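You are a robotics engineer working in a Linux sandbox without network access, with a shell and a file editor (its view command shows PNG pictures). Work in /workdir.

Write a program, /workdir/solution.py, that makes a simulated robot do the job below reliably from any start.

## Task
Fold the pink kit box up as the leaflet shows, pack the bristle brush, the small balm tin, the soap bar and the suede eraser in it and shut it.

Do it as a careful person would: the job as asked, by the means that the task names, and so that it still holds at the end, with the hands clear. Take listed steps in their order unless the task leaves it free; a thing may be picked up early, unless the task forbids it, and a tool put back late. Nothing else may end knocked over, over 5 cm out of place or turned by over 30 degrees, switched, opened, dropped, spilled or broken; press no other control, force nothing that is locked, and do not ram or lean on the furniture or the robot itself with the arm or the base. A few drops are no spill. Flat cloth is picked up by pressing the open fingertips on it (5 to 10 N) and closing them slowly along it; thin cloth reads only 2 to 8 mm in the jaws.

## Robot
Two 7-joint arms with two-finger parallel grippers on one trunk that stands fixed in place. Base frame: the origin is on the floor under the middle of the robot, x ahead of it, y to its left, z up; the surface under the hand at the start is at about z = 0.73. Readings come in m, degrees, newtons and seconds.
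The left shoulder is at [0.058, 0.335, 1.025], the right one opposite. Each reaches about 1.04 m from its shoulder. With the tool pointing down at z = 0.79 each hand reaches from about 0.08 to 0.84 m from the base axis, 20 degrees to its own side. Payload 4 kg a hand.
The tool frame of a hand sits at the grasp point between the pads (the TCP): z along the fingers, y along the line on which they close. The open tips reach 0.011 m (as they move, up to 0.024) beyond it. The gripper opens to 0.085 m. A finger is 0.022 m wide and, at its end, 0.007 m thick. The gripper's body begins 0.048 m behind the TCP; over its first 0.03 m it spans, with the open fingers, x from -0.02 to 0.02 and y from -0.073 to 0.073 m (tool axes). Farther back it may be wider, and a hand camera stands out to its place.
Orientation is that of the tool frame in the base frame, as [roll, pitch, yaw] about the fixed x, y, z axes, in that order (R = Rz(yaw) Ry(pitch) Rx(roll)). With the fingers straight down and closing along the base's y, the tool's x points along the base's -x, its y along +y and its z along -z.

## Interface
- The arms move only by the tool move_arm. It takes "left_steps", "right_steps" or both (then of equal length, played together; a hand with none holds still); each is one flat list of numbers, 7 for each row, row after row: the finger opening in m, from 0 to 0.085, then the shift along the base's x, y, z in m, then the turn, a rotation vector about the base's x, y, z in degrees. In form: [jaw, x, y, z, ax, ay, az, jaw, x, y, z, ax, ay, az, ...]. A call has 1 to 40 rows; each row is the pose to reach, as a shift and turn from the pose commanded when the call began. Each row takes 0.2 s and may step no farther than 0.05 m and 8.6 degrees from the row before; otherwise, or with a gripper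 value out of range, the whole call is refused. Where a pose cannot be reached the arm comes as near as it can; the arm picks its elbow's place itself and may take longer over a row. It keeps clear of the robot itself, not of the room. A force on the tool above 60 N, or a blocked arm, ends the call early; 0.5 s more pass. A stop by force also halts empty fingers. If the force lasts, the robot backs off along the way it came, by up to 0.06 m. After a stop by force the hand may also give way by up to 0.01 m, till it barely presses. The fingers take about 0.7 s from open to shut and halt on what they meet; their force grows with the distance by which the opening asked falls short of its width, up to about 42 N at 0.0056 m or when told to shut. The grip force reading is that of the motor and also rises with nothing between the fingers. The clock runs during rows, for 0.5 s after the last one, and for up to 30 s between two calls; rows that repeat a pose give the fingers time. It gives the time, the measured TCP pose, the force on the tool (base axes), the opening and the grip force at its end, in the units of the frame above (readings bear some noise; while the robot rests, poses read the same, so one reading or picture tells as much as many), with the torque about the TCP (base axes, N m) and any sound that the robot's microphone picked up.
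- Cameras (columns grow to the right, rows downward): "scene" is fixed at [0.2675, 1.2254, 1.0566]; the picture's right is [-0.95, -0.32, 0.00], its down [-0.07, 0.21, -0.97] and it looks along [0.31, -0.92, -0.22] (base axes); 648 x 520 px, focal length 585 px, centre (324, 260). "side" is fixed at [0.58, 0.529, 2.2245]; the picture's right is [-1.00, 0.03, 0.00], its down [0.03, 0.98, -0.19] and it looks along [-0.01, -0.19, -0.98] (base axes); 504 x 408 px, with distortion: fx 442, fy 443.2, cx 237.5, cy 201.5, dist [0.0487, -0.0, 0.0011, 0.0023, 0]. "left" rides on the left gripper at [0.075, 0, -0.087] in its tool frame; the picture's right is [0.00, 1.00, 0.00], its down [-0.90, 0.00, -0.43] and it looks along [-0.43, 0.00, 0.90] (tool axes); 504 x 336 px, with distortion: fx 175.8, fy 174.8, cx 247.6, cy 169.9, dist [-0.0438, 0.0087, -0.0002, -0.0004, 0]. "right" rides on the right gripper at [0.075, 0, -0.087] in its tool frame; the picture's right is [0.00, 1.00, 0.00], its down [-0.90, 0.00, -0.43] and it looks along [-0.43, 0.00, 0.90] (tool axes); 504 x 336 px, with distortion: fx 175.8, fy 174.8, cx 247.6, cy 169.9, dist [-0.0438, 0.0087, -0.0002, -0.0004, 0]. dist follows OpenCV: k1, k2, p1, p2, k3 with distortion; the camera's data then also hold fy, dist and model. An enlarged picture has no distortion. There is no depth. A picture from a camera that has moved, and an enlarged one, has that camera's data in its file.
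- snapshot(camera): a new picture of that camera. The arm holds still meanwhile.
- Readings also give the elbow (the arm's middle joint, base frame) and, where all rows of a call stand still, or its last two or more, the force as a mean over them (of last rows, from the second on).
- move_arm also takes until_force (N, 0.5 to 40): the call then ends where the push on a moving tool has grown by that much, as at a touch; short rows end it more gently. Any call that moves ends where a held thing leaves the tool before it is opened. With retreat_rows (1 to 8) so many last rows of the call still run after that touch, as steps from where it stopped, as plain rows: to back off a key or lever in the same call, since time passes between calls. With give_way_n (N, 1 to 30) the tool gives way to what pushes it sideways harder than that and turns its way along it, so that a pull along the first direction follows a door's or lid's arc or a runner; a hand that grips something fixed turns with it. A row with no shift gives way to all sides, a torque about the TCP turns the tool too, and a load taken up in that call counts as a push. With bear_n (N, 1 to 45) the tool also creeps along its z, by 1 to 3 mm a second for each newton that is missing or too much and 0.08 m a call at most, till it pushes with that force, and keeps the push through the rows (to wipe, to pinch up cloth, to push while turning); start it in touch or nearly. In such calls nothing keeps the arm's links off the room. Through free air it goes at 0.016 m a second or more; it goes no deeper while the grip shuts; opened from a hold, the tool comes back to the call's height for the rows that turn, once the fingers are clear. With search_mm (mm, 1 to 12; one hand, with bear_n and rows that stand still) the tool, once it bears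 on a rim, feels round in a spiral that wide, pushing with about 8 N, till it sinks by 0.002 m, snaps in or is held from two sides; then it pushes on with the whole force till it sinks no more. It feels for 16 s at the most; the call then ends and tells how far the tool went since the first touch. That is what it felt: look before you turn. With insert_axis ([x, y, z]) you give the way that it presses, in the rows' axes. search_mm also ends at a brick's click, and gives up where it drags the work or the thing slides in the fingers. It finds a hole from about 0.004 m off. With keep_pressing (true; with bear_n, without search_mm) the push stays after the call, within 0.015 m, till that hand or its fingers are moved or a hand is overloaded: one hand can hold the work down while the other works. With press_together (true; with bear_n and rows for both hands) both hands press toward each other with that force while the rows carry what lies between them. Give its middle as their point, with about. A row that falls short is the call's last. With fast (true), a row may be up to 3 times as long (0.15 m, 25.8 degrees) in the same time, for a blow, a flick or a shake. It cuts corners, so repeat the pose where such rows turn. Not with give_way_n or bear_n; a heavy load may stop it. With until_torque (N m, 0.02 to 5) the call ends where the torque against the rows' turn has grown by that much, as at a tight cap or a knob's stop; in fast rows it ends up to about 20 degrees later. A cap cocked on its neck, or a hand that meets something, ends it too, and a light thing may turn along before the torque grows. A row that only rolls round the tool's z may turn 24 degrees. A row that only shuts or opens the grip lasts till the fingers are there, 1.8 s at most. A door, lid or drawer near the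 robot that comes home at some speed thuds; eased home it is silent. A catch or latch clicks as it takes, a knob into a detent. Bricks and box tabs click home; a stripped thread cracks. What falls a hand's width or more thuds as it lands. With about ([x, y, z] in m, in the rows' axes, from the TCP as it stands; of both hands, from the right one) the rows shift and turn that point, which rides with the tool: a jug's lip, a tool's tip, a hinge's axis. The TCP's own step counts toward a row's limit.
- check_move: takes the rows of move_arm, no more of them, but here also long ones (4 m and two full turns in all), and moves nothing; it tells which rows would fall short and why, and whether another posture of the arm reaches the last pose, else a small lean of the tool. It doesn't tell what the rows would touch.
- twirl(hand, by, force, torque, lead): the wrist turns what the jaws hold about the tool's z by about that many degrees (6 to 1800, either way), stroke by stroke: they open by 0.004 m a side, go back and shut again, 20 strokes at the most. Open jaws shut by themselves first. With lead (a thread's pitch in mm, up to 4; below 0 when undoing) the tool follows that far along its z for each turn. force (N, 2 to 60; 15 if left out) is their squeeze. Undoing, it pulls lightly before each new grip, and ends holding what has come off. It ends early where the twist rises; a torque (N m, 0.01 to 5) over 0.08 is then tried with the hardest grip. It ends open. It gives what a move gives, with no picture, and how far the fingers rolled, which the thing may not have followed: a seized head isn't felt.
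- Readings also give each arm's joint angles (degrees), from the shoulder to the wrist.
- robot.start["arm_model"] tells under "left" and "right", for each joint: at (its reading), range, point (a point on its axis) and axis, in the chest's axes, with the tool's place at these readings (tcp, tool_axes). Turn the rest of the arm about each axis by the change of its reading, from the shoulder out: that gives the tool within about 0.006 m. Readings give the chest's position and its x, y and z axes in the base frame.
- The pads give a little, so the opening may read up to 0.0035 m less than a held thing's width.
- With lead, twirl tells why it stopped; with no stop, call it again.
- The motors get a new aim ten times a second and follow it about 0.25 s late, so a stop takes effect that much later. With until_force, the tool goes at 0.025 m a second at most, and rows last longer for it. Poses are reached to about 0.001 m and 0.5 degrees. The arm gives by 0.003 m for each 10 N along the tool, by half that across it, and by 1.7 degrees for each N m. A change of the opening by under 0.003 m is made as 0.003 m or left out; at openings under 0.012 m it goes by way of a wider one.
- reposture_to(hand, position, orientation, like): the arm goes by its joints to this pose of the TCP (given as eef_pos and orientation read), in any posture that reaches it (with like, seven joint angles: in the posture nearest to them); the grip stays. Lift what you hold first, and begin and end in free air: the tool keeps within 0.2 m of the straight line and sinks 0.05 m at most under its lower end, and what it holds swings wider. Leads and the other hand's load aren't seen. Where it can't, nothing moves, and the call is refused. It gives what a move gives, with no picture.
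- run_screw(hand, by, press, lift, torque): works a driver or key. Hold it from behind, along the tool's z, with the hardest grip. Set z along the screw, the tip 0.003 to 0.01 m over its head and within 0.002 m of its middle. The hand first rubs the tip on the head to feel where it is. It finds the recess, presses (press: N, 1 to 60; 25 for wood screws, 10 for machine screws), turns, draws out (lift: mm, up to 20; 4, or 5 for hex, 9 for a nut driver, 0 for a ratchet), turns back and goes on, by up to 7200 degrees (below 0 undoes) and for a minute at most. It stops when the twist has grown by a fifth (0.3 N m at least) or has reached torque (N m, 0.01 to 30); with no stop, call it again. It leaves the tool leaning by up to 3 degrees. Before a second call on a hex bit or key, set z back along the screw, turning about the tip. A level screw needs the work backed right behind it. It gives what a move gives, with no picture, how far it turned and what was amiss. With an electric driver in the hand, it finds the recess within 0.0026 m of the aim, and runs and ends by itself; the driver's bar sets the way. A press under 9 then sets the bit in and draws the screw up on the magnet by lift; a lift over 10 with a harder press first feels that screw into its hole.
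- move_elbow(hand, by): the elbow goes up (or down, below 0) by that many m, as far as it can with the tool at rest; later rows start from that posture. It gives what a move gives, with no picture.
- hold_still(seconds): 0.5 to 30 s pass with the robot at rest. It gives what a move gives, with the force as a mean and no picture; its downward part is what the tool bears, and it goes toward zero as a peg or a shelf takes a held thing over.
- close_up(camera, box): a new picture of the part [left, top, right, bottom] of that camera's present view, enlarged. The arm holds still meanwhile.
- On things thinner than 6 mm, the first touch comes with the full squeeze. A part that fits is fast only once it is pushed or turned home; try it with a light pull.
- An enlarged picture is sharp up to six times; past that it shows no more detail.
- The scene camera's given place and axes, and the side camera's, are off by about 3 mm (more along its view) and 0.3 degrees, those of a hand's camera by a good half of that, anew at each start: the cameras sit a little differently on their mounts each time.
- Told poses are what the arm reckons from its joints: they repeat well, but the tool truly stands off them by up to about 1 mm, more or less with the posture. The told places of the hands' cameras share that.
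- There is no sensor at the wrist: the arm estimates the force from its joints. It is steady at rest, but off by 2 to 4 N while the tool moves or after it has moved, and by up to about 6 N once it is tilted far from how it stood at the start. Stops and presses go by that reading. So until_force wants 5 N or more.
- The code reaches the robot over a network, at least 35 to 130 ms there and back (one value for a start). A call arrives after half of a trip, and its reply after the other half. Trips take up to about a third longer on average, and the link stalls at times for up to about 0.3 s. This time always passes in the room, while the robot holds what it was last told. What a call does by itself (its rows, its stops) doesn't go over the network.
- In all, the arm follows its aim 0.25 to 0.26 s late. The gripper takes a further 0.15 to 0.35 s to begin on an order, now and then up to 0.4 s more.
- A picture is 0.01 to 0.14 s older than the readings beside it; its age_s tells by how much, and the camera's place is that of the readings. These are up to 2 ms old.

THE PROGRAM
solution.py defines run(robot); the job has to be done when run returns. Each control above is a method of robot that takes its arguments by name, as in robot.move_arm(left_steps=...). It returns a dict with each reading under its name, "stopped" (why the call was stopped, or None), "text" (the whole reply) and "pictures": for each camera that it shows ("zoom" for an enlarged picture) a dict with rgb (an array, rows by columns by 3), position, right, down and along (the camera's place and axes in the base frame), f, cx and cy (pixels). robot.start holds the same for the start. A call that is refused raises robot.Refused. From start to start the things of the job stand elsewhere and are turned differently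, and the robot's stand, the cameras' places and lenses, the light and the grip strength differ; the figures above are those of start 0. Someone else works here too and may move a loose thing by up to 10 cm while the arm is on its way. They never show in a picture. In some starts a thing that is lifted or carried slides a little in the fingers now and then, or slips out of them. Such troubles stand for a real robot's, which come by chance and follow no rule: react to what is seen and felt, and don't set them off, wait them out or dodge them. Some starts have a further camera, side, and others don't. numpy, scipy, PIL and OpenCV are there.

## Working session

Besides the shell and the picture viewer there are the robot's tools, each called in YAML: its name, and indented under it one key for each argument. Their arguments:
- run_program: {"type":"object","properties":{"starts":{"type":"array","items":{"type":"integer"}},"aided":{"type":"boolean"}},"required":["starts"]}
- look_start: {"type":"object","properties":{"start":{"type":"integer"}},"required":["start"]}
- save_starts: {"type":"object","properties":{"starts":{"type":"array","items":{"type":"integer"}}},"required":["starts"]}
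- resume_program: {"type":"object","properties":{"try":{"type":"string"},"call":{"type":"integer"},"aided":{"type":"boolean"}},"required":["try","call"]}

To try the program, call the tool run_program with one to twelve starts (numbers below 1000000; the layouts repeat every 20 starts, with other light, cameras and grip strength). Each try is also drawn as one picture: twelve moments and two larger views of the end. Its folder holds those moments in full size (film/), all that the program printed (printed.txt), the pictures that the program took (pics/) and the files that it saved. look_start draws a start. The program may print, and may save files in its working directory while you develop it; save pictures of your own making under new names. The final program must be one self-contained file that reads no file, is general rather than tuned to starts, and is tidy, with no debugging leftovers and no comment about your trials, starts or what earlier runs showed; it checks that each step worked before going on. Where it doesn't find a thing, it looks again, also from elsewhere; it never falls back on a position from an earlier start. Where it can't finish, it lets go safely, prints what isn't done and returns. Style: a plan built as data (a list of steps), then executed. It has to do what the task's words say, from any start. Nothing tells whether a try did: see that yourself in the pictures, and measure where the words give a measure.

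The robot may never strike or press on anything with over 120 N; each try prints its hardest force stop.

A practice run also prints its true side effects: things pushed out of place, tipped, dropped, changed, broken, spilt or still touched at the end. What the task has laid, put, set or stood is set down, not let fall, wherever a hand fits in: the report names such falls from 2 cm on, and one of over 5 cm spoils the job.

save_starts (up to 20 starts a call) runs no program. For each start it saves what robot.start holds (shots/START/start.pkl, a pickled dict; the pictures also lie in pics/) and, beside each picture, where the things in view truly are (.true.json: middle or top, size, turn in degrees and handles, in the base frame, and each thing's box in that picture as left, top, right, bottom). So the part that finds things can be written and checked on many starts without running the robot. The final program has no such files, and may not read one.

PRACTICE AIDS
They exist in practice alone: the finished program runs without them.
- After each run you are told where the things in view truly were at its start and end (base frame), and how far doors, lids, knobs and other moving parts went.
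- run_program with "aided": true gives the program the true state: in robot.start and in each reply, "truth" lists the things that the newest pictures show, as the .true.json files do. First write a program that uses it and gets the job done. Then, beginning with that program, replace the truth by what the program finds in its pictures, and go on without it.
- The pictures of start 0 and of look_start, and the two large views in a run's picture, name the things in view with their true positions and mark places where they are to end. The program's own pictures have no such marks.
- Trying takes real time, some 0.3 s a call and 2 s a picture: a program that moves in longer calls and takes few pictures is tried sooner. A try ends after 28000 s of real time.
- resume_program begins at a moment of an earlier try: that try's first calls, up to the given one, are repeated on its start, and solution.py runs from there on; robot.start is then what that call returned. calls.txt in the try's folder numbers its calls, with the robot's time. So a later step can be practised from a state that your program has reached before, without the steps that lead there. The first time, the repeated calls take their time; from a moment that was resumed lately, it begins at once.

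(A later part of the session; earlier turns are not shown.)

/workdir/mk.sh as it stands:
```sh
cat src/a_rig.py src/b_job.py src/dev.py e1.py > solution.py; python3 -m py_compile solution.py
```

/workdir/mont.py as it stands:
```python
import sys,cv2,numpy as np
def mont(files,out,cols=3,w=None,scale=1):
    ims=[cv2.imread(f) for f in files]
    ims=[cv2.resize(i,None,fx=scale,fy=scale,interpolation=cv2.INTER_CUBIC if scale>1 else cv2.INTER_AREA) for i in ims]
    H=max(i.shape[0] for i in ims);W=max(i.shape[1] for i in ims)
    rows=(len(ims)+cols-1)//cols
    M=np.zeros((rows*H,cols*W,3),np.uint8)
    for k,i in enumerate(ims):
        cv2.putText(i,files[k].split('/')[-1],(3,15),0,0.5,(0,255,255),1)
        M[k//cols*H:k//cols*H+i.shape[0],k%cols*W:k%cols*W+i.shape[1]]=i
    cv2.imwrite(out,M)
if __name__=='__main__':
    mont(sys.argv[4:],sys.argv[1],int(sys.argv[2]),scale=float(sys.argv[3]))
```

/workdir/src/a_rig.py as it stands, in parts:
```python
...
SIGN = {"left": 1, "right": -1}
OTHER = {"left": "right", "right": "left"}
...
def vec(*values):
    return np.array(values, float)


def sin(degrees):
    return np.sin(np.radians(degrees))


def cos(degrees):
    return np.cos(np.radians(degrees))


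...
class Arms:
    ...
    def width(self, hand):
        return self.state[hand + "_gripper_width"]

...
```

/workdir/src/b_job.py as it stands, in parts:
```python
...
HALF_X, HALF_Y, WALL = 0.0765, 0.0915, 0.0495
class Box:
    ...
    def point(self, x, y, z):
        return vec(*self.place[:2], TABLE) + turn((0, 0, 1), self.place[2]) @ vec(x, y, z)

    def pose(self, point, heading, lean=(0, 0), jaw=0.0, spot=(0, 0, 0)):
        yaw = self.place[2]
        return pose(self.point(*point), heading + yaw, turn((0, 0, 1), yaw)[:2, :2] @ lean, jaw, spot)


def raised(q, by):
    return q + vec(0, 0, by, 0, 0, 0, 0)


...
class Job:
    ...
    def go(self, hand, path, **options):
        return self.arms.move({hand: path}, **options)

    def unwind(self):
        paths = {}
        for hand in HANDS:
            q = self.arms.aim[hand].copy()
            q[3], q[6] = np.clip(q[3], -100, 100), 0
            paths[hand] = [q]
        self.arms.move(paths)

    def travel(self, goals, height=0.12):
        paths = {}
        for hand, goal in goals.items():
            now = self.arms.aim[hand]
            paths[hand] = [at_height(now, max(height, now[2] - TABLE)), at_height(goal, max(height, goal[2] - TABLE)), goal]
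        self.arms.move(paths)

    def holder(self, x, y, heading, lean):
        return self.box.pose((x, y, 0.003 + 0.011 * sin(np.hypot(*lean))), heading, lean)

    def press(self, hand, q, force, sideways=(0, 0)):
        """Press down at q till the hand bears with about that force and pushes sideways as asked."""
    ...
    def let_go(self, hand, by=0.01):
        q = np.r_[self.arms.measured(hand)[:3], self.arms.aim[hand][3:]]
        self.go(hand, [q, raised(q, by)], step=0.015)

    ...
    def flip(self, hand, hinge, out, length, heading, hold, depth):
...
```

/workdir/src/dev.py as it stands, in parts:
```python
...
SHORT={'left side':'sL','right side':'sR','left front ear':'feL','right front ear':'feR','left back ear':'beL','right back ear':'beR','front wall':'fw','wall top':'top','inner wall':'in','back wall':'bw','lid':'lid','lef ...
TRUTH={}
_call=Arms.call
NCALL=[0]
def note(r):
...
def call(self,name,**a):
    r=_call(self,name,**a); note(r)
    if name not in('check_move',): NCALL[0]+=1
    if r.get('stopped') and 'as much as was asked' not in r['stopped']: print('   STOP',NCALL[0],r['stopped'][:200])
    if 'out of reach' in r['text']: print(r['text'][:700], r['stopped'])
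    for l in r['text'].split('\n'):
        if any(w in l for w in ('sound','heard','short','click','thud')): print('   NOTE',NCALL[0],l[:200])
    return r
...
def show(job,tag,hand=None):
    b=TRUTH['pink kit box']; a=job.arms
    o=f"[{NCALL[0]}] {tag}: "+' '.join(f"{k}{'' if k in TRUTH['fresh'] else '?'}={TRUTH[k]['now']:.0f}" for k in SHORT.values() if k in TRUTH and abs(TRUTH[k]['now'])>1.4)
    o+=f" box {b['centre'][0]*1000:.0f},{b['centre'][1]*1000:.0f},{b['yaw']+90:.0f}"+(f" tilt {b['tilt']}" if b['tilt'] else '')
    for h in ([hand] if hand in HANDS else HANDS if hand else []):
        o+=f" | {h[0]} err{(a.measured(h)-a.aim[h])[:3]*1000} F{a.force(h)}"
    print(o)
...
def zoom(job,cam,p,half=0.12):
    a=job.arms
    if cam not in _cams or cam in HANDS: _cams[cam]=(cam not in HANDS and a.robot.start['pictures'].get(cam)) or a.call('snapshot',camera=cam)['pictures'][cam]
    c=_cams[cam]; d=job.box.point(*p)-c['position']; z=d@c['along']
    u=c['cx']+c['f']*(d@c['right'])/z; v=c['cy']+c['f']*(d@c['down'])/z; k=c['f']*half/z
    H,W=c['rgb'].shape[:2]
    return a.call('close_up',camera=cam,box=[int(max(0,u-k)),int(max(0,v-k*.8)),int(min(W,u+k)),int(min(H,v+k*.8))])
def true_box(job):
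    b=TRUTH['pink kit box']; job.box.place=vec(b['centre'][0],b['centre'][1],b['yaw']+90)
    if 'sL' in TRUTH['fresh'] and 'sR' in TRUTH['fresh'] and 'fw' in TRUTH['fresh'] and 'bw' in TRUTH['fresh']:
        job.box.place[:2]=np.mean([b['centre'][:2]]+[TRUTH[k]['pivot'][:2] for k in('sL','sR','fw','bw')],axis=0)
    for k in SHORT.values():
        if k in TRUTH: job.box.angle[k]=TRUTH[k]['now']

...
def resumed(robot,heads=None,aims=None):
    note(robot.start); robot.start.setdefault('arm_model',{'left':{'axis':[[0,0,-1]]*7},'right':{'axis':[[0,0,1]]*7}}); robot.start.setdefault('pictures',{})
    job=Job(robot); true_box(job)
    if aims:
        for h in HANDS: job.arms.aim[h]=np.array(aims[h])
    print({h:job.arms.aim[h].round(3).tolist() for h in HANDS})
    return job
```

resume_program:
  try: "028_start19"
  call: 91
  aided: true

```text
start 19: the program ran to its end; ended at 172 s after 15 calls; force stops 0; side effects: none; picture: runs/029_start19/film.png
truly, at the start (base frame, m): pink kit box middle [0.435, 0.155, 0.731], turned -90.0 degrees; bristle brush middle [0.505, -0.16, 0.749], turned -90.0 degrees; pink kit box inside top [0.437, 0.155, 0.733], turned -90.0 degrees; small balm tin middle [0.43, -0.095, 0.748], turned -90.0 degrees; soap bar middle [0.425, -0.188, 0.748], turned -86.0 degrees; suede eraser middle [0.352, -0.13, 0.747], turned -95.0 degrees; goods board middle [0.43, -0.14, 0.734], turned -90.0 degrees; pink kit box front wall middle [0.334, 0.155, 0.731], turned to -0.0 degrees (shut 90.0, open 0.0); pink kit box back wall middle [0.537, 0.155, 0.731], turned to -0.0 degrees (shut 90.0, open 0.0); pink kit box right side middle [0.435, 0.039, 0.731], turned to 0.0 degrees (shut 90.0, open 0.0); pink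 kit box left side middle [0.435, 0.271, 0.731], turned to 0.0 degrees (shut 90.0, open 0.0); pink kit box wall top middle [0.306, 0.155, 0.731], turned to -0.0 degrees (shut 90.0, open 0.0); pink kit box right back ear middle [0.536, 0.039, 0.731], turned to 0.0 degrees (shut 90.0, open 0.0); pink kit box right front ear middle [0.333, 0.039, 0.731], turned to -0.0 degrees (shut 90.0, open 0.0); pink kit box inner wall middle [0.279, 0.155, 0.731], turned to 0.0 degrees (shut 90.0, open 0.0); pink kit box left front ear middle [0.333, 0.271, 0.731], turned to -0.0 degrees (shut 90.0, open 0.0)
truly, at the end (base frame, m): pink kit box middle [0.433, 0.161, 0.732], turned -90.0 degrees; bristle brush middle [0.505, -0.16, 0.749], turned -90.0 degrees; pink kit box inside top [0.435, 0.161, 0.733], turned -90.0 degrees; small balm tin middle [0.43, -0.095, 0.748], turned -90.0 degrees; soap bar middle [0.425, -0.188, 0.748], turned -86.0 degrees; suede eraser middle [0.352, -0.13, 0.747], turned -95.0 degrees; pink kit box wall top middle [0.36, 0.162, 0.781], turned to 87.1 degrees (shut 90.0, open 0.0); pink kit box inner wall middle [0.364, 0.162, 0.757], turned to 92.0 degrees (shut 90.0, open 0.0); pink kit box front wall middle [0.356, 0.162, 0.756], turned to 89.4 degrees (shut 90.0, open 0.0); pink kit box right back ear middle [0.514, 0.096, 0.756], turned to 73.1 degrees (shut 90.0, open 0.0); pink kit box back wall middle [0.534, 0.161, 0.732], turned to -0.0 degrees (shut 90.0, open 0.0); pink kit box left back ear middle [0.516, 0.227, 0.756], turned to 70.9 degrees (shut 90.0, open 0.0); pink kit box right front ear middle [0.36, 0.1, 0.756], turned to 89.6 degrees (shut 90.0, open 0.0); pink kit box right side middle [0.433, 0.07, 0.756], turned to 90.0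 degrees (shut 90.0, open 0.0); pink kit box lid middle [0.63, 0.16, 0.731], turned to 0.0 degrees (shut 90.0, open 0.0); pink kit box left side middle [0.434, 0.253, 0.756], turned to 89.0 degrees (shut 90.0, open 0.0)
truly, parts that move: pink kit box front wall turns from 90 (shut) to 0 (open) degrees: -0 at the start, -0 to 90.6 on the way, 89.4 at the end; pink kit box back wall turns from 90 (shut) to 0 (open) degrees: -0 at the start, -0 to -0 on the way, -0 at the end; pink kit box right side turns from 90 (shut) to 0 (open) degrees: 0 at the start, 0 to 90 on the way, 90 at the end; pink kit box left side turns from 90 (shut) to 0 (open) degrees: 0 at the start, 0 to 89.1 on the way, 89 at the end; pink kit box wall top turns from 90 (shut) to 0 (open) degrees: -0 at the start, -0 to 87.1 on the way, 87.1 at the end; pink kit box right back ear turns from 90 (shut) to 0 (open) degrees: 0 at the start, 0 to 75 on the way, 73.1 at the end; pink kit box right front ear turns from 90 (shut) to 0 (open) degrees: -0 at the start, -0 to 90.1 on the way, 89.6 at the end; pink kit box inner wall turns from 90 (shut) to 0 (open) degrees: 0 at the start, 0 to 109.8 on the way, 92 at the end
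.519, 0.152, 0.776, -0.01, -0.8, 1.4, 0.085], 'right': [0.362, 0.155, 0.766, -90.0, 0.0, -12.0, 0.02]}
[0] start: sL=89 sR=90 feR=90 beL=74 beR=74 fw=90 top=71 in=107 box 436,162,-1 | l err[0.8 0.8 2.3] F[0.6 1.  6.5] | r err[ 0.   0.3 -0.6] F[ 0.2  0.1 -0.6]
[1] up: sL=89 sR=90 feR=90 beL=73 beR=74 fw=90 top=71 in=107 box 436,162,-1 | l err[0.9 0.8 2.3] F[0.6 0.9 6.3] | r err[-0.2  0.1 -0.2] F[0.  1.1 0.8]
[2] over: sL=89 sR=90 feR=90 beL=73 beR=74 fw=90 top=71 in=107 box 436,162,-1 | r err[ 0.8 -0.   0.6] F[-0.6  0.7 -0.8]
[5] press 0.053: sL=89 sR=90 feR=90 beL=73 beR=74 fw=90 top=72 in=107 box 435,161,-1 | r err[ 0.5 -0.2  2.4] F[0.4 1.2 1.7]
{}
[6] press 0.05: sL=89 sR=90 feR=90 beL=73 beR=74 fw=90 top=75 in=104 box 435,161,-1 | r err[ 1.  -0.1  4.9] F[-0.9 -0.5  6. ]
{}
[7] press 0.047: sL=89 sR=90 feR=90 beL=73 beR=74 fw=90 top=79 in=100 box 435,161,-1 | r err[ 1.2 -0.   7.4] F[-0.8 -1.   9.2]
{}
   NOTE 8 heard: click, click
[8] press 0.044: sL=89 sR=90 feR=90 beL=73 beR=74 fw=90 top=81 in=98 box 435,162,-1 | r err[ 1.9 -0.  10.1] F[-1.1 -2.6 14.1]
{}
[9] press 0.041: sL=89 sR=90 feR=90 beL=73 beR=74 fw=90 top=81 in=98 box 435,162,-1 | r err[ 2.1  0.1 13. ] F[-2.6 -4.2 19.4]
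{}
[10] press 0.038: sL=89 sR=90 feR=90 beL=73 beR=74 fw=90 top=84 in=96 box 435,162,-1 | r err[ 2.2  0.1 15.7] F[-3.5 -5.5 23.8]
{}
[11] press 0.035: sL=89 sR=90 feR=90 beL=73 beR=74 fw=91 top=86 in=93 box 435,162,-1 | r err[ 2.2  0.1 18.3] F[-3.5 -7.2 27.1]
{}
time: 170.1
left_eef_pos: [0.5198, 0.153, 0.7785]
left_orientation: [178.7, -1.0, 0.0]
left_contact_force: [1.1, 1.0, 5.9]
left_ft_torque: [-0.09, -0.06, 0.04]
left_gripper_width: 0.086
left_grip_force: 0.0
left_joint angles: [22.7, 43.1, 3.7, 97.9, -5.6, 37.8, -15.7]
left_elbow: [0.3281, 0.224, 1.3318]
right_eef_pos: [0.3657, 0.1579, 0.807]
right_orientation: [-179.7, 12.0, -90.8]
right_contact_force: [-3.5, -7.2, 27.1]
right_ft_torque: [-0.53, -0.06, 0.06]
right_gripper_width: 0.0
right_grip_force: 27.1
right_joint angles: [63.3, 44.6, 15.0, 89.7, -27.5, 39.8, -123.9]
right_elbow: [0.198, -0.067, 1.323]
right joints allow a turn about the tool's z of: [70.0, -360.0]
chest position: [-0.0006, -0.0004, 1.0247]
chest axes: [[1.0, 0.0, 0.0005], [0.0, 1.0, 0.0004], [-0.0005, -0.0004, 1.0]]
[12] up: sL=89 sR=90 feR=90 beL=73 beR=74 fw=89 top=87 in=92 box 435,162,-1 | r err[ 0.2 -1.2 -0.3] F[-0.5 -0.3 -0.8]
[13] free: sL=89 sR=90 feR=90 beL=71 beR=73 fw=89 top=87 in=92 box 433,161,0 | r err[ 0.3 -0.8 -0.1] F[-0.4  0.  -0.8]
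```

```bash
cd /workdir && tail -3 runs/029_start19/calls.txt; python3 - <<'E'
s=open('src/b_job.py').read()
s+='''
    def fold_wing(self, hand):
        s = SIGN[hand]
        self.flip(hand, vec(0.21, s * 0.087), 90 * s, 0.041, 90 * s, self.holder(0.2, -0.035 * s, -90 * s, (0, -25 * s)), 186)

    def tuck_ear(self, hand, depth=178):
        s, box = SIGN[hand], self.box
        tip = lambda a, r=0.044: box.pose((0.0735 + r * cos(a) + 0.011 * sin(a), s * (HALF_Y - r * sin(a) + 0.0125 * cos(a)), 0.028), 90 * s)
        self.travel({hand: tip(50)}, 0.09)
        path = [tip(a) for a in np.linspace(50, depth, 9)]
        self.go(hand, path + path[-1:]); show(self, 'ear', hand)
        self.go(hand, path[-2:1:-1] + [raised(path[1], 0.05)]); show(self, 'rest')

    def fold_flap(self):
        self.flip('left', vec(0.27, 0), 0, 0.0405, 0, self.holder(0.16, -0.01, -90, (-10, -25)), 186)
'''
open('src/b_job.py','w').write(s)
E
cat > e1.py <<'E'
def run(robot):
    job=resumed(robot); job.unwind()
    for h in ('right','left'):
        job.fold_wing(h); job.tuck_ear(h); job.let_go(OTHER[h]); true_box(job)
        zoom(job, 'scene', (0.12, 0, 0.03), 0.2)
    job.fold_flap(); job.let_go('right')
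    zoom(job, 'scene', (0.12, 0, 0.03), 0.2)
E
sh mk.sh
```

```text
104 172.3 s move_arm
105 172.4 s close_up
106 172.5 s close_up
```

resume_program:
  try: "029_start19"
  call: 104
  aided: true

```text
start 19: the program ran to its end; ended at 263 s after 55 calls; force stops 0; side effects: none; picture: runs/030_start19/film.png
truly, at the start (base frame, m): pink kit box middle [0.435, 0.155, 0.731], turned -90.0 degrees; bristle brush middle [0.505, -0.16, 0.749], turned -90.0 degrees; pink kit box inside top [0.437, 0.155, 0.733], turned -90.0 degrees; small balm tin middle [0.43, -0.095, 0.748], turned -90.0 degrees; soap bar middle [0.425, -0.188, 0.748], turned -86.0 degrees; suede eraser middle [0.352, -0.13, 0.747], turned -95.0 degrees; goods board middle [0.43, -0.14, 0.734], turned -90.0 degrees; pink kit box front wall middle [0.334, 0.155, 0.731], turned to -0.0 degrees (shut 90.0, open 0.0); pink kit box back wall middle [0.537, 0.155, 0.731], turned to -0.0 degrees (shut 90.0, open 0.0); pink kit box right side middle [0.435, 0.039, 0.731], turned to 0.0 degrees (shut 90.0, open 0.0); pink kit box left side middle [0.435, 0.271, 0.731], turned to 0.0 degrees (shut 90.0, open 0.0); pink kit box wall top middle [0.306, 0.155, 0.731], turned to -0.0 degrees (shut 90.0, open 0.0); pink kit box right back ear middle [0.536, 0.039, 0.731], turned to 0.0 degrees (shut 90.0, open 0.0); pink kit box right front ear middle [0.333, 0.039, 0.731], turned to -0.0 degrees (shut 90.0, open 0.0); pink kit box inner wall middle [0.279, 0.155, 0.731], turned to 0.0 degrees (shut 90.0, open 0.0); pink kit box left front ear middle [0.333, 0.271, 0.731], turned to -0.0 degrees (shut 90.0, open 0.0)
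truly, at the end (base frame, m): pink kit box middle [0.437, 0.162, 0.732], turned -89.0 degrees; bristle brush middle [0.505, -0.16, 0.749], turned -90.0 degrees; pink kit box inside top [0.439, 0.162, 0.733], turned -89.0 degrees; small balm tin middle [0.43, -0.095, 0.748], turned -90.0 degrees; soap bar middle [0.425, -0.188, 0.748], turned -86.0 degrees; suede eraser middle [0.352, -0.13, 0.747], turned -95.0 degrees; pink kit box lid middle [0.634, 0.165, 0.731], turned to 0.3 degrees (shut 90.0, open 0.0); pink kit box lid flap middle [0.705, 0.166, 0.752], turned to 90.8 degrees (shut 90.0, open 0.0); pink kit box back wall middle [0.538, 0.163, 0.732], turned to -0.4 degrees (shut 90.0, open 0.0); pink kit box right lid wing middle [0.639, 0.078, 0.75], turned to 91.0 degrees (shut 90.0, open 0.0); pink kit box right back ear middle [0.511, 0.099, 0.757], turned to 90.4 degrees (shut 90.0, open 0.0); pink kit box left lid wing middle [0.636, 0.252, 0.75], turned to 91.0 degrees (shut 90.0, open 0.0); pink kit box left back ear middle [0.509, 0.227, 0.757], turned to 89.4 degrees (shut 90.0, open 0.0); pink kit box right side middle [0.439, 0.07, 0.756], turned to 89.0 degrees (shut 90.0, open 0.0); pink kit box left side middle [0.435, 0.254, 0.756], turned to 89.0 degrees (shut 90.0, open 0.0); pink kit box inner wall middle [0.367, 0.161, 0.757], turned to 92.0 degrees (shut 90.0, open 0.0)
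truly, parts that move: pink kit box front wall turns from 90 (shut) to 0 (open) degrees: -0 at the start, -0 to 90.6 on the way, 89.4 at the end; pink kit box back wall turns from 90 (shut) to 0 (open) degrees: -0 at the start, -1.2 to -0 on the way, -0.4 at the end; pink kit box right side turns from 90 (shut) to 0 (open) degrees: 0 at the start, 0 to 90 on the way, 89 at the end; pink kit box left side turns from 90 (shut) to 0 (open) degrees: 0 at the start, 0 to 89.1 on the way, 89 at the end; pink kit box wall top turns from 90 (shut) to 0 (open) degrees: -0 at the start, -0 to 87.1 on the way, 87.1 at the end; pink kit box right back ear turns from 90 (shut) to 0 (open) degrees: 0 at the start, 0 to 172 on the way, 90.4 at the end; pink kit box right front ear turns from 90 (shut) to 0 (open) degrees: -0 at the start, -0 to 90.1 on the way, 89.6 at the end; pink kit box inner wall turns from 90 (shut) to 0 (open) degrees: 0 at the start, 0 to 107.4 on the way, 92 at the end
 box 436,161,1 | l err[-1.8 23.1  1.2] F[-1.2 27.2  5.3] | r err[10.6  1.  33.8] F[-2.6 -9.6 34.4]
[30] up: sL=89 sR=89 feR?=90 beL=71 beR=90 fw?=89 top?=87 in=92 wL=36 wR=91 box 436,161,1 | l err[-1.6 19.4  4. ] F[-2.6 22.9 11.7]
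[31] flip: sL=89 sR=89 feR?=90 beL=71 beR=90 fw?=89 top?=87 in=92 wL=14 wR=91 box 436,161,1 | l err[-0.1 -0.2 -0.3] F[1.9 1.1 0.5]
[33] over: sL=89 sR=89 feR?=90 beL=71 beR=90 fw?=89 top?=87 in=92 wL=172 wR=91 box 436,161,1 | l err[-0.3  1.2  7. ] F[-2.1  3.5 13.3]
[34] rest: sL=89 sR=89 feR?=90 beL=71 beR=90 fw?=89 top?=87 in=92 wL=91 wR=91 box 436,161,1 | l err[-0.7  0.4 -0.2] F[ 0.3 -1.7  1. ]
[36] ear: sL=89 sR?=89 feR?=90 beL=172 beR=90 fw?=89 top=87 in=92 wL=91 wR=91 box 436,162,1 | l err[ 1.2 -3.1 -0. ] F[ 4.9 -5.3  1.8]
[37] rest: sL=89 sR?=89 feR?=90 beL=90 beR=90 fw?=89 top=87 in=92 wL=91 wR=91 box 436,162,1
time: 240.8
left_eef_pos: [0.7579, 0.168, 0.8482]
left_orientation: [179.9, 1.3, 3.7]
left_contact_force: [0.7, -0.3, 0.0]
left_ft_torque: [-0.02, 0.1, -0.01]
left_gripper_width: 0.0
left_grip_force: 28.1
left_joint angles: [13.0, 78.4, 11.9, 2.3, -12.3, 100.6, -16.3]
left_elbow: [0.463, 0.243, 1.108]
left hand out of reach, approached as far as the arm can: row 15 (row 15: joint 4 at its end (1 is at the shoulder); short by 0.009 m and 3.0 degrees)
right_eef_pos: [0.5916, 0.1438, 0.8509]
right_orientation: [-169.3, 24.8, -86.9]
right_contact_force: [-0.5, -0.1, -2.1]
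right_ft_torque: [0.49, 0.08, 0.06]
right_gripper_width: 0.0
right_grip_force: 28.9
right_joint angles: [39.6, 50.4, 8.3, 71. None
   NOTE 40 left hand out of reach, approached as far as the arm can: row 15 (row 15: joint 4 at its end (1 is at the shoulder); short by 0.009 m and 3.0 degrees)
[48] edge lag=14.9 shift=[-2.8  0.6]: sL=89 sR=89 feR?=90 beL=89 beR=90 fw?=89 top?=87 in=92 wL=91 wR=91 flap=15 box 437,162,1 | l err[14.9  2.4 11.9] F[27.3  0.6  2.5] | r err[ 2.3  8.8 32. ] F[-12.3  -2.1  36. ]
[49] up: sL=89 sR=89 feR?=90 beL=89 beR=90 fw?=89 top?=87 in=92 wL=91 wR=91 flap=51 box 437,162,1 | l err[ 7.6  2.2 12.1] F[13.2  0.8 10.4]
[50] flip: sL=89 sR=89 feR?=90 beL=89 beR=90 fw?=89 top?=87 in=92 wL=91 wR=91 flap=22 box 437,162,1 | l err[-0.8  1.   0.9] F[0.4 1.7 0.5]
[52] over: sL=89 sR=89 feR?=90 beL=89 beR=90 fw?=89 top?=87 in=92 wL=91 wR=91 flap=172 box 437,162,1 | l err[-0.9  0.9  7.2] F[-2.3  1.8  9.6]
[53] rest: sL=89 sR=89 feR?=90 beL=89 beR=90 fw?=89 top?=87 in=92 wL=91 wR=91 flap=91 box 437,162,1 | l err[-1.1  0.9  1. ] F[1.1 0.1 0. ]
```

```bash
cd /workdir && head -14 runs/030_start19/printed.txt | cut -c1-250; tail -3 runs/030_start19/calls.txt; python3 mont.py v/a.png 3 0.9 runs/030_start19/pics/*zoom.png
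```

```text
{'left': [0.52, 0.153, 0.819, -0.009, -0.8, 1.3, 0.085], 'right': [0.364, 0.157, 0.834, -90.879, 0.011, -12.102, 0.0]}
[9] edge lag=21.1 shift=[-1.3  0.3]: sL=89 sR=90 feR?=90 beL=71 beR=73 fw?=89 top?=87 in?=92 box 435,160,0 | l err[ 9.7  6.  24.9] F[-1.8  9.5 36.1] | r err[  2.7 -21.1   0.8] F[ -5.9 -26.4   9.8]
[10] up: sL=89 sR=90 feR?=90 beL=71 beR=73 fw?=89 top?=87 in=92 wR=35 box 435,160,1 | r err[  2.9 -18.2   2.9] F[ -3.9 -21.3   9.8]
[11] flip: sL=89 sR=90 feR?=90 beL=71 beR=73 fw?=89 top?=87 in?=92 wR=13 box 435,160,1 | r err[-0.3 -0.   0.3] F[-1.9  1.  -0.1]
[13] over: sL=89 sR=90 feR?=90 beL=71 beR=73 fw?=89 top?=87 in=92 wR=172 box 435,160,1 | r err[ 0.7 -0.8  7. ] F[-3.1 -4.7 10.5]
[14] rest: sL=89 sR=90 feR?=90 beL=71 beR=73 fw?=89 top?=87 in=92 wR=91 box 435,160,1 | r err[0.3 0.4 0.2] F[-0.1 -1.6 -0.5]
[16] ear: sL?=89 sR=89 feR=90 beL=71 beR=172 fw?=89 top=87 in=92 wR?=91 box 435,160,1 | r err[0.4 3.2 0.2] F[ 2.5  6.4 -1.7]
[17] rest: sL?=89 sR=89 feR=90 beL=71 beR=90 fw?=89 top=87 in?=92 wR=91 box 435,160,1
[29] edge lag=23.2 shift=[-1.2  0.3]: sL=89 sR=89 feR?=90 beL=71 beR=90 fw?=89 top?=87 in=92 wR=91 box 436,161,1 | l err[-1.8 23.1  1.2] F[-1.2 27.2  5.3] | r err[10.6  1.  33.8] F[-2.6 -9.6 34.4]
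[30] up: sL=89 sR=89 feR?=90 beL=71 beR=90 fw?=89 top?=87 in=92 wL=36 wR=91 box 436,161,1 | l err[-1.6 19.4  4. ] F[-2.6 22.9 11.7]
[31] flip: sL=89 sR=89 feR?=90 beL=71 beR=90 fw?=89 top?=87 in=92 wL=14 wR=91 box 436,161,1 | l err[-0.1 -0.2 -0.3] F[1.9 1.1 0.5]
[33] over: sL=89 sR=89 feR?=90 beL=71 beR=90 fw?=89 top?=87 in=92 wL=172 wR=91 box 436,161,1 | l err[-0.3  1.2  7. ] F[-2.1  3.5 13.3]
[34] rest: sL=89 sR=89 feR?=90 beL=71 beR=90 fw?=89 top?=87 in=92 wL=91 wR=91 box 436,161,1 | l err[-0.7  0.4 -0.2] F[ 0.3 -1.7  1. ]
[36] ear: sL=89 sR?=89 feR?=90 beL=172 beR=90 fw?=89 top=87 in=92 wL=91 wR=91 box 436,162,1 | l err[ 1.2 -3.1 -0. ] F[ 4.9 -5.3  1.8]
157 261.9 s move_arm
158 263.2 s move_arm
159 263.2 s close_up
```

View /workdir/v/a.png

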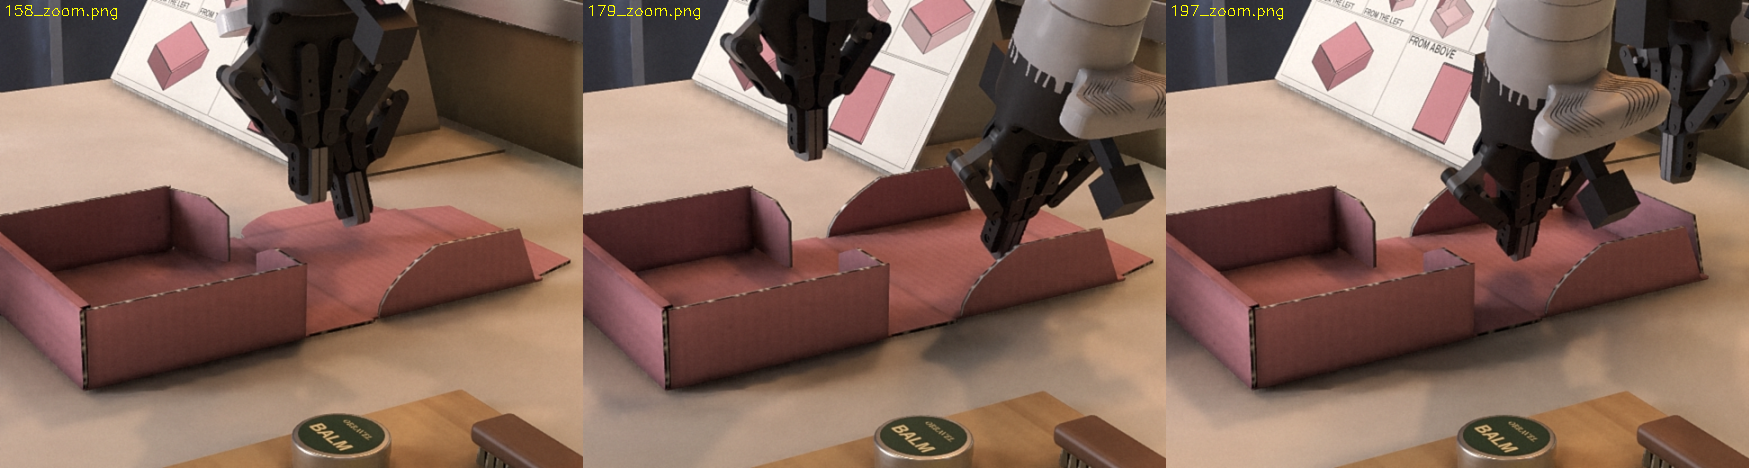

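```bash
cd /workdir && python3 - <<'E'
s=open('src/b_job.py').read()
s+='''
    def behind_lid(self, wall, lid=0, reach=0.124):
        """The pose of the shut left hand that holds the back wall and the lid at these angles."""
        if lid == 0:
            x, z = HALF_X + 0.192 * cos(wall) + 0.0015 * sin(wall), 0.194 * sin(wall) - np.interp(wall, (10, 40), (0.012, 0.02))
        else:
            x, z = HALF_X - reach * sin(lid) + 0.0015 * cos(lid), 0.05 + reach * cos(lid) + 0.0015 * sin(lid)
        return self.box.pose((x, 0, z), 0, spot=(-0.011, 0, 0))

    def raise_back(self):
        box = self.box
        hold = self.holder(-0.025, -0.01, -90, (-10, -20))
        def flap(a, jaw, up=0.015):
            return box.pose((HALF_X + 0.194 * cos(a) - up * sin(a), 0, 0.0015 + 0.194 * sin(a) + up * cos(a)), -90, (-a, 0), jaw)
        self.travel({'left': flap(0, 0.03, 0.055), 'right': raised(hold, 0.008)}, 0.1)
        self.press('right', hold, 20)
        self.go('left', [flap(0, 0.03), flap(0, 0.0), flap(0, 0.0)]); show(self, f'pinch w={self.arms.width("left")}', 'both')
        self.go('left', [flap(a, 0) for a in (8, 16, 24, 32, 40)]); show(self, 'lifted', 'both')
        self.go('left', [flap(a, 0) for a in (32, 24, 18)] + [flap(18, 0.03)] * 2 + [flap(18, 0.03, 0.06)]); show(self, 'released', 'both')
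        start = self.behind_lid(14) + np.r_[box.point(0.014, 0, 0) - box.point(0, 0, 0), 0, 0, 0, 0]
        self.travel({'left': start}, 0.14); show(self, 'behind', 'left')
        for angles in ((14, 22, 30, 40), (50, 60, 70, 80, 90)):
            self.go('left', [self.behind_lid(a) for a in angles], step=0.025); show(self, f'up {angles[-1]}', 'left')
        self.go('left', [self.behind_lid(90, a) for a in (8, 16, 25)], step=0.025); show(self, 'over', 'left')
        zoom(self, 'scene', (0.05, 0, 0.08), 0.2)
        self.go('left', [self.behind_lid(90, 8)] + [self.behind_lid(a) for a in (85, 70, 55, 40, 30)]); show(self, 'rest', 'left')
        self.let_go('right'); show(self, 'free')

    def shut_lid(self):
        box = self.box
        guide = box.pose((-0.066, 0, 0.057), 180, (-25, 0), spot=(-0.011, 0, 0))
        self.travel({'right': raised(guide, 0.01)}, 0.12)
        self.press('right', guide, 15); show(self, 'guide', 'right')
        self.travel({'left': self.behind_lid(30)}, 0.1)
        self.go('left', [self.behind_lid(a) for a in (40, 50, 60, 70, 80, 90)], step=0.025); show(self, 'up', 'both')
        for lids in ((10, 20, 30), (40, 50), (60,), (66,), (72,), (76,), (80,), (84,)):
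            self.go('left', [self.behind_lid(90, a, np.interp(a, (25, 70), (0.124, 0.095))) for a in lids], step=0.015); show(self, f'lid {lids[-1]}', 'both')
            if lids[-1] in (60, 72, 80): zoom(self, 'scene', (0, 0, 0.06), 0.14)
        self.go('right', [box.pose((-0.085, 0, 0.07), 180, (-25, 0), spot=(-0.011, 0, 0)), box.pose((-0.11, -0.08, 0.1), 180, (-15, -10))]); show(self, 'away')
        for a in (88, 92, 96):
            self.go('left', [self.behind_lid(90, a, 0.115)], step=0.015); show(self, f'lid {a}', 'left')
        zoom(self, 'scene', (0, 0, 0.06), 0.14)
        self.let_go('left', 0.1); show(self, 'free')
        zoom(self, 'scene', (0, 0, 0.06), 0.14)
'''
open('src/b_job.py','w').write(s)
s=open('src/dev.py').read()
s=s.replace("    if 'out of reach' in r['text']: print(r['text'][:700], r['stopped'])\n","")
s=s.replace("for k in SHORT.values() if k in TRUTH and abs(TRUTH[k]['now'])>1.4)","for k in SHORT.values() if k in TRUTH and abs(TRUTH[k]['now'])>1.4 and k not in HIDE and (k in TRUTH['fresh'] or not HIDE))")
s=s.replace("TRUTH={}\n","TRUTH={}\nHIDE=set()\n")
open('src/dev.py','w').write(s)
E
cat > e1.py <<'E'
def run(robot):
    HIDE.update('feL feR fw top in'.split())
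    job=resumed(robot)
    job.raise_back(); true_box(job)
    job.shut_lid()
E
sh mk.sh
```

```text
(no output)
```

resume_program:
  try: "030_start19"
  call: 158
  aided: true

```text
start 19: the program ran to its end; ended at 321 s after 40 calls; force stops 0; side effects: none; picture: runs/031_start19/film.png
truly, at the start (base frame, m): pink kit box middle [0.435, 0.155, 0.731], turned -90.0 degrees; bristle brush middle [0.505, -0.16, 0.749], turned -90.0 degrees; pink kit box inside top [0.437, 0.155, 0.733], turned -90.0 degrees; small balm tin middle [0.43, -0.095, 0.748], turned -90.0 degrees; soap bar middle [0.425, -0.188, 0.748], turned -86.0 degrees; suede eraser middle [0.352, -0.13, 0.747], turned -95.0 degrees; goods board middle [0.43, -0.14, 0.734], turned -90.0 degrees; pink kit box front wall middle [0.334, 0.155, 0.731], turned to -0.0 degrees (shut 90.0, open 0.0); pink kit box back wall middle [0.537, 0.155, 0.731], turned to -0.0 degrees (shut 90.0, open 0.0); pink kit box right side middle [0.435, 0.039, 0.731], turned to 0.0 degrees (shut 90.0, open 0.0); pink kit box left side middle [0.435, 0.271, 0.731], turned to 0.0 degrees (shut 90.0, open 0.0); pink kit box wall top middle [0.306, 0.155, 0.731], turned to -0.0 degrees (shut 90.0, open 0.0); pink kit box right back ear middle [0.536, 0.039, 0.731], turned to 0.0 degrees (shut 90.0, open 0.0); pink kit box right front ear middle [0.333, 0.039, 0.731], turned to -0.0 degrees (shut 90.0, open 0.0); pink kit box inner wall middle [0.279, 0.155, 0.731], turned to 0.0 degrees (shut 90.0, open 0.0); pink kit box left front ear middle [0.333, 0.271, 0.731], turned to -0.0 degrees (shut 90.0, open 0.0)
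truly, at the end (base frame, m): pink kit box middle [0.437, 0.162, 0.731], turned -89.0 degrees; bristle brush middle [0.505, -0.16, 0.749], turned -90.0 degrees; pink kit box inside top [0.439, 0.162, 0.733], turned -89.0 degrees; small balm tin middle [0.43, -0.095, 0.748], turned -90.0 degrees; soap bar middle [0.425, -0.188, 0.748], turned -86.0 degrees; suede eraser middle [0.352, -0.13, 0.747], turned -95.0 degrees; pink kit box right front ear middle [0.365, 0.098, 0.757], turned to 89.6 degrees (shut 90.0, open 0.0); pink kit box wall top middle [0.364, 0.161, 0.781], turned to 87.1 degrees (shut 90.0, open 0.0); pink kit box front wall middle [0.36, 0.161, 0.756], turned to 89.4 degrees (shut 90.0, open 0.0); pink kit box inner wall middle [0.368, 0.161, 0.757], turned to 92.0 degrees (shut 90.0, open 0.0); pink kit box right side middle [0.438, 0.07, 0.756], turned to 89.0 degrees (shut 90.0, open 0.0); pink kit box left side middle [0.436, 0.254, 0.756], turned to 89.0 degrees (shut 90.0, open 0.0); pink kit box right back ear middle [0.511, 0.099, 0.756], turned to 90.4 degrees (shut 90.0, open 0.0); pink kit box left back ear middle [0.51, 0.227, 0.756], turned to 89.4 degrees (shut 90.0, open 0.0); pink kit box back wall middle [0.538, 0.163, 0.735], turned to 7.5 degrees (shut 90.0, open 0.0); pink kit box lid middle [0.634, 0.165, 0.747], turned to -0.5 degrees (shut 90.0, open 0.0)
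truly, parts that move: pink kit box front wall turns from 90 (shut) to 0 (open) degrees: -0 at the start, -0 to 89.4 on the way, 89.4 at the end; pink kit box back wall turns from 90 (shut) to 0 (open) degrees: -0 at the start, -1.2 to 7.5 on the way, 7.5 at the end; pink kit box right side turns from 90 (shut) to 0 (open) degrees: 0 at the start, 0 to 90 on the way, 89 at the end; pink kit box left side turns from 90 (shut) to 0 (open) degrees: 0 at the start, 0 to 89 on the way, 89 at the end; pink kit box wall top turns from 90 (shut) to 0 (open) degrees: -0 at the start, -0 to 87.1 on the way, 87.1 at the end; pink kit box right back ear turns from 90 (shut) to 0 (open) degrees: 0 at the start, 0 to 172 on the way, 90.4 at the end; pink kit box right front ear turns from 90 (shut) to 0 (open) degrees: -0 at the start, -0 to 89.6 on the way, 89.6 at the end; pink kit box inner wall turns from 90 (shut) to 0 (open) degrees: 0 at the start, 0 to 92 on the way, 92 at the end
  1.8 13. ] F[ 0.3 -2.2 18.1]
[7] released: sL=89 sR=89 beL=89 beR=90 bw=6 flap=88 box 437,162,1 | l err[-1.5 -0.5  0.6] F[0.6 0.5 1.2] | r err[ 4.8  1.9 12.6] F[ 2.9 -0.5 16.3]
[8] behind: sL=89 sR=89 beL=89 beR=90 wL=91 flap=88 box 437,162,1 | l err[-0.1 -0.2  0.9] F[-0.7  0.   0.9]
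[9] up 40: sL=89 sR=89 beL=89 beR=90 bw=8 flap=91 box 437,162,1 | l err[-1.7 -0.3  1.1] F[1.1 0.7 1.4]
[10] up 90: sL=89 sR=89 beL=89 beR=90 bw=8 wL=91 box 437,162,1 | l err[-0.9 -0.3  0.7] F[1.2 1.3 0.6]
[11] over: sL=89 sR=89 beL=89 beR=90 bw=8 wR=91 box 437,162,1 | l err[-0.8  0.4  1. ] F[ 2.3 -0.2  0.1]
[14] rest: sL=89 sR=89 beR=90 wL=91 flap=91 box 437,162,1 | l err[-0.7  0.1  0.8] F[1.2 1.9 1.8]
[15] free: sL=89 sR=89 beR=90 wL=91 flap=91 box 437,162,1
[20] guide: sL=89 sR=89 wL=91 wR=91 flap=91 box 437,162,1 | r err[1.8 2.3 8.8] F[-0.5 -0.4 12.6]
[22] up: sL=89 sR=89 beL=89 beR=90 bw=8 box 437,162,1 | l err[-1.2  0.1  0.6] F[ 0.6  0.9 -1.2] | r err[1.3 2.4 8.4] F[-0.6 -0.1 12.3]
[23] lid 30: sL=89 sR=89 beL=89 beR=90 bw=8 box 437,162,1 | l err[-1.2 -0.3  0.3] F[1.7 0.  2. ] | r err[1.3 2.4 8.4] F[-0.7 -0.3 12.4]
[24] lid 50: sL=89 sR=89 beL=89 beR=90 bw=8 box 437,162,1 | l err[-1.2 -0.   0.5] F[-0.6  0.5 -0.3] | r err[1.3 2.4 8.4] F[-0.6 -0.1 12.3]
[25] lid 60: sL=89 sR=89 beL=89 beR=90 bw=8 box 437,162,1 | l err[-1.1 -0.3 -0.4] F[-0.3  0.6  1.5] | r err[1.3 2.4 8.4] F[-0.7 -0.2 12.5]
[27] lid 66: sL=89 sR=89 beL=89 beR=90 bw=8 box 437,162,1 | l err[-0.8  0.6  0.4] F[ 0.3 -0.4  1.4] | r err[1.3 2.4 8.4] F[-0.7 -0.2 12.5]
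[28] lid 72: sL=89 sR=89 beL=89 beR=90 bw=8 box 437,162,1 | l err[-1.1 -0.1  0.1] F[-1.   0.3  0.6] | r err[1.3 2.4 8.4] F[-0.7 -0.2 12.4]
[30] lid 76: sL=89 sR=89 beL=89 beR=90 bw=8 box 437,162,1 | l err[-1.1 -0.3  0.5] F[ 0.9 -0.3  1.3] | r err[1.3 2.4 8.4] F[-0.7 -0.2 12.3]
[31] lid 80: sL=89 sR=89 beL=89 beR=90 bw=8 box 437,162,1 | l err[-0.4  0.1  0.3] F[0.6 0.4 0.9] | r err[1.3 2.4 8.4] F[-0.8  0.  12.3]
[33] lid 84: sL=89 sR=89 beL=89 beR=90 bw=8 box 437,162,1 | l err[-0.8 -0.1 -0.2] F[ 0.5  1.5 -0.9] | r err[1.3 2.4 8.4] F[-0.8 -0.3 12.4]
[34] away: sL=89 sR=89 beL=89 beR=90 bw=8 box 437,162,1
[35] lid 88: sL=89 sR=89 beL=89 beR=90 bw=8 box 437,162,1 | l err[-1.   0.2  0.4] F[-0.9 -0.3  1.7]
[36] lid 92: sL=89 sR=89 beL=89 beR=90 bw=8 box 437,162,1 | l err[-0.5 -0.2  0.4] F[-0.6  0.3  2.2]
[37] lid 96: sL=89 sR=89 beL=89 beR=90 bw=8 box 437,162,1 | l err[-0.6  0.3 -0.2] F[-0.5  1.3  1.4]
[39] free: sL=89 sR=89 beL=89 beR=90 bw=8 box 437,162,1
```

```bash
cd /workdir && head -8 runs/031_start19/printed.txt | cut -c1-250
```

```text
{'left': [0.75, 0.167, 0.795, 0.999, 1.502, -0.074, 0.0], 'right': [0.594, 0.145, 0.767, -88.837, -9.419, -25.131, 0.0]}
[5] pinch w=0.0028: sL=89 sR=89 beR=90 wL=91 wR=91 flap=89 box 437,162,1 | l err[-1.5  0.2 -0.4] F[-1.4  1.   1.8] | r err[ 4.   1.5 12.7] F[ 0.9 -0.3 17.7]
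[6] lifted: sL=89 sR=89 beR=90 lid=11 wL=91 wR=91 flap=86 box 437,162,1 tilt 1 | l err[-1.6  0.4  0.7] F[-2.6  1.2 -1.9] | r err[ 4.1  1.8 13. ] F[ 0.3 -2.2 18.1]
[7] released: sL=89 sR=89 beL=89 beR=90 bw=6 flap=88 box 437,162,1 | l err[-1.5 -0.5  0.6] F[0.6 0.5 1.2] | r err[ 4.8  1.9 12.6] F[ 2.9 -0.5 16.3]
[8] behind: sL=89 sR=89 beL=89 beR=90 wL=91 flap=88 box 437,162,1 | l err[-0.1 -0.2  0.9] F[-0.7  0.   0.9]
[9] up 40: sL=89 sR=89 beL=89 beR=90 bw=8 flap=91 box 437,162,1 | l err[-1.7 -0.3  1.1] F[1.1 0.7 1.4]
[10] up 90: sL=89 sR=89 beL=89 beR=90 bw=8 wL=91 box 437,162,1 | l err[-0.9 -0.3  0.7] F[1.2 1.3 0.6]
[11] over: sL=89 sR=89 beL=89 beR=90 bw=8 wR=91 box 437,162,1 | l err[-0.8  0.4  1. ] F[ 2.3 -0.2  0.1]
```

```bash
cd /workdir && python3 - <<'E'
s=open('src/b_job.py').read()
s=s.replace("np.interp(wall, (10, 40), (0.012, 0.02))","0.02")
s=s.replace("x, z = HALF_X + 0.192 * cos(wall) + 0.0015 * sin(wall), 0.194 * sin(wall) - 0.02","x, z = HALF_X + np.interp(wall, (20, 50), (0.191, 0.194)) * cos(wall) + 0.0015 * sin(wall), 0.194 * sin(wall) - 0.02")
s=s.replace("for a in (8, 16, 24, 32, 40)]","for a in (8, 16, 24, 32, 40, 48)]").replace("for a in (32, 24, 18)] + [flap(18, 0.03)] * 2 + [flap(18, 0.03, 0.06)]","for a in (40, 32, 24, 18)] + [flap(18, 0.03)] * 2 + [flap(18, 0.03, 0.06)]")
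s=s.replace("start = self.behind_lid(14) +","start = self.behind_lid(8) +").replace("((14, 22, 30, 40), (50","((8, 15, 22), (30, 40), (50")
s=s.replace("hold = self.holder(-0.025, -0.01, -90, (-10, -20))","hold = self.holder(-0.025, -0.01, -90, (-10, -25))")
open('src/b_job.py','w').write(s)
E
sed -i "s/HIDE.update('feL feR fw top in'.split())/HIDE.update('feL feR fw top in sL sR'.split())/" e1.py; sed -i "s/ and (k in TRUTH\['fresh'\] or not HIDE))/)/" src/dev.py; sh mk.sh
```

```text
(no output)
```

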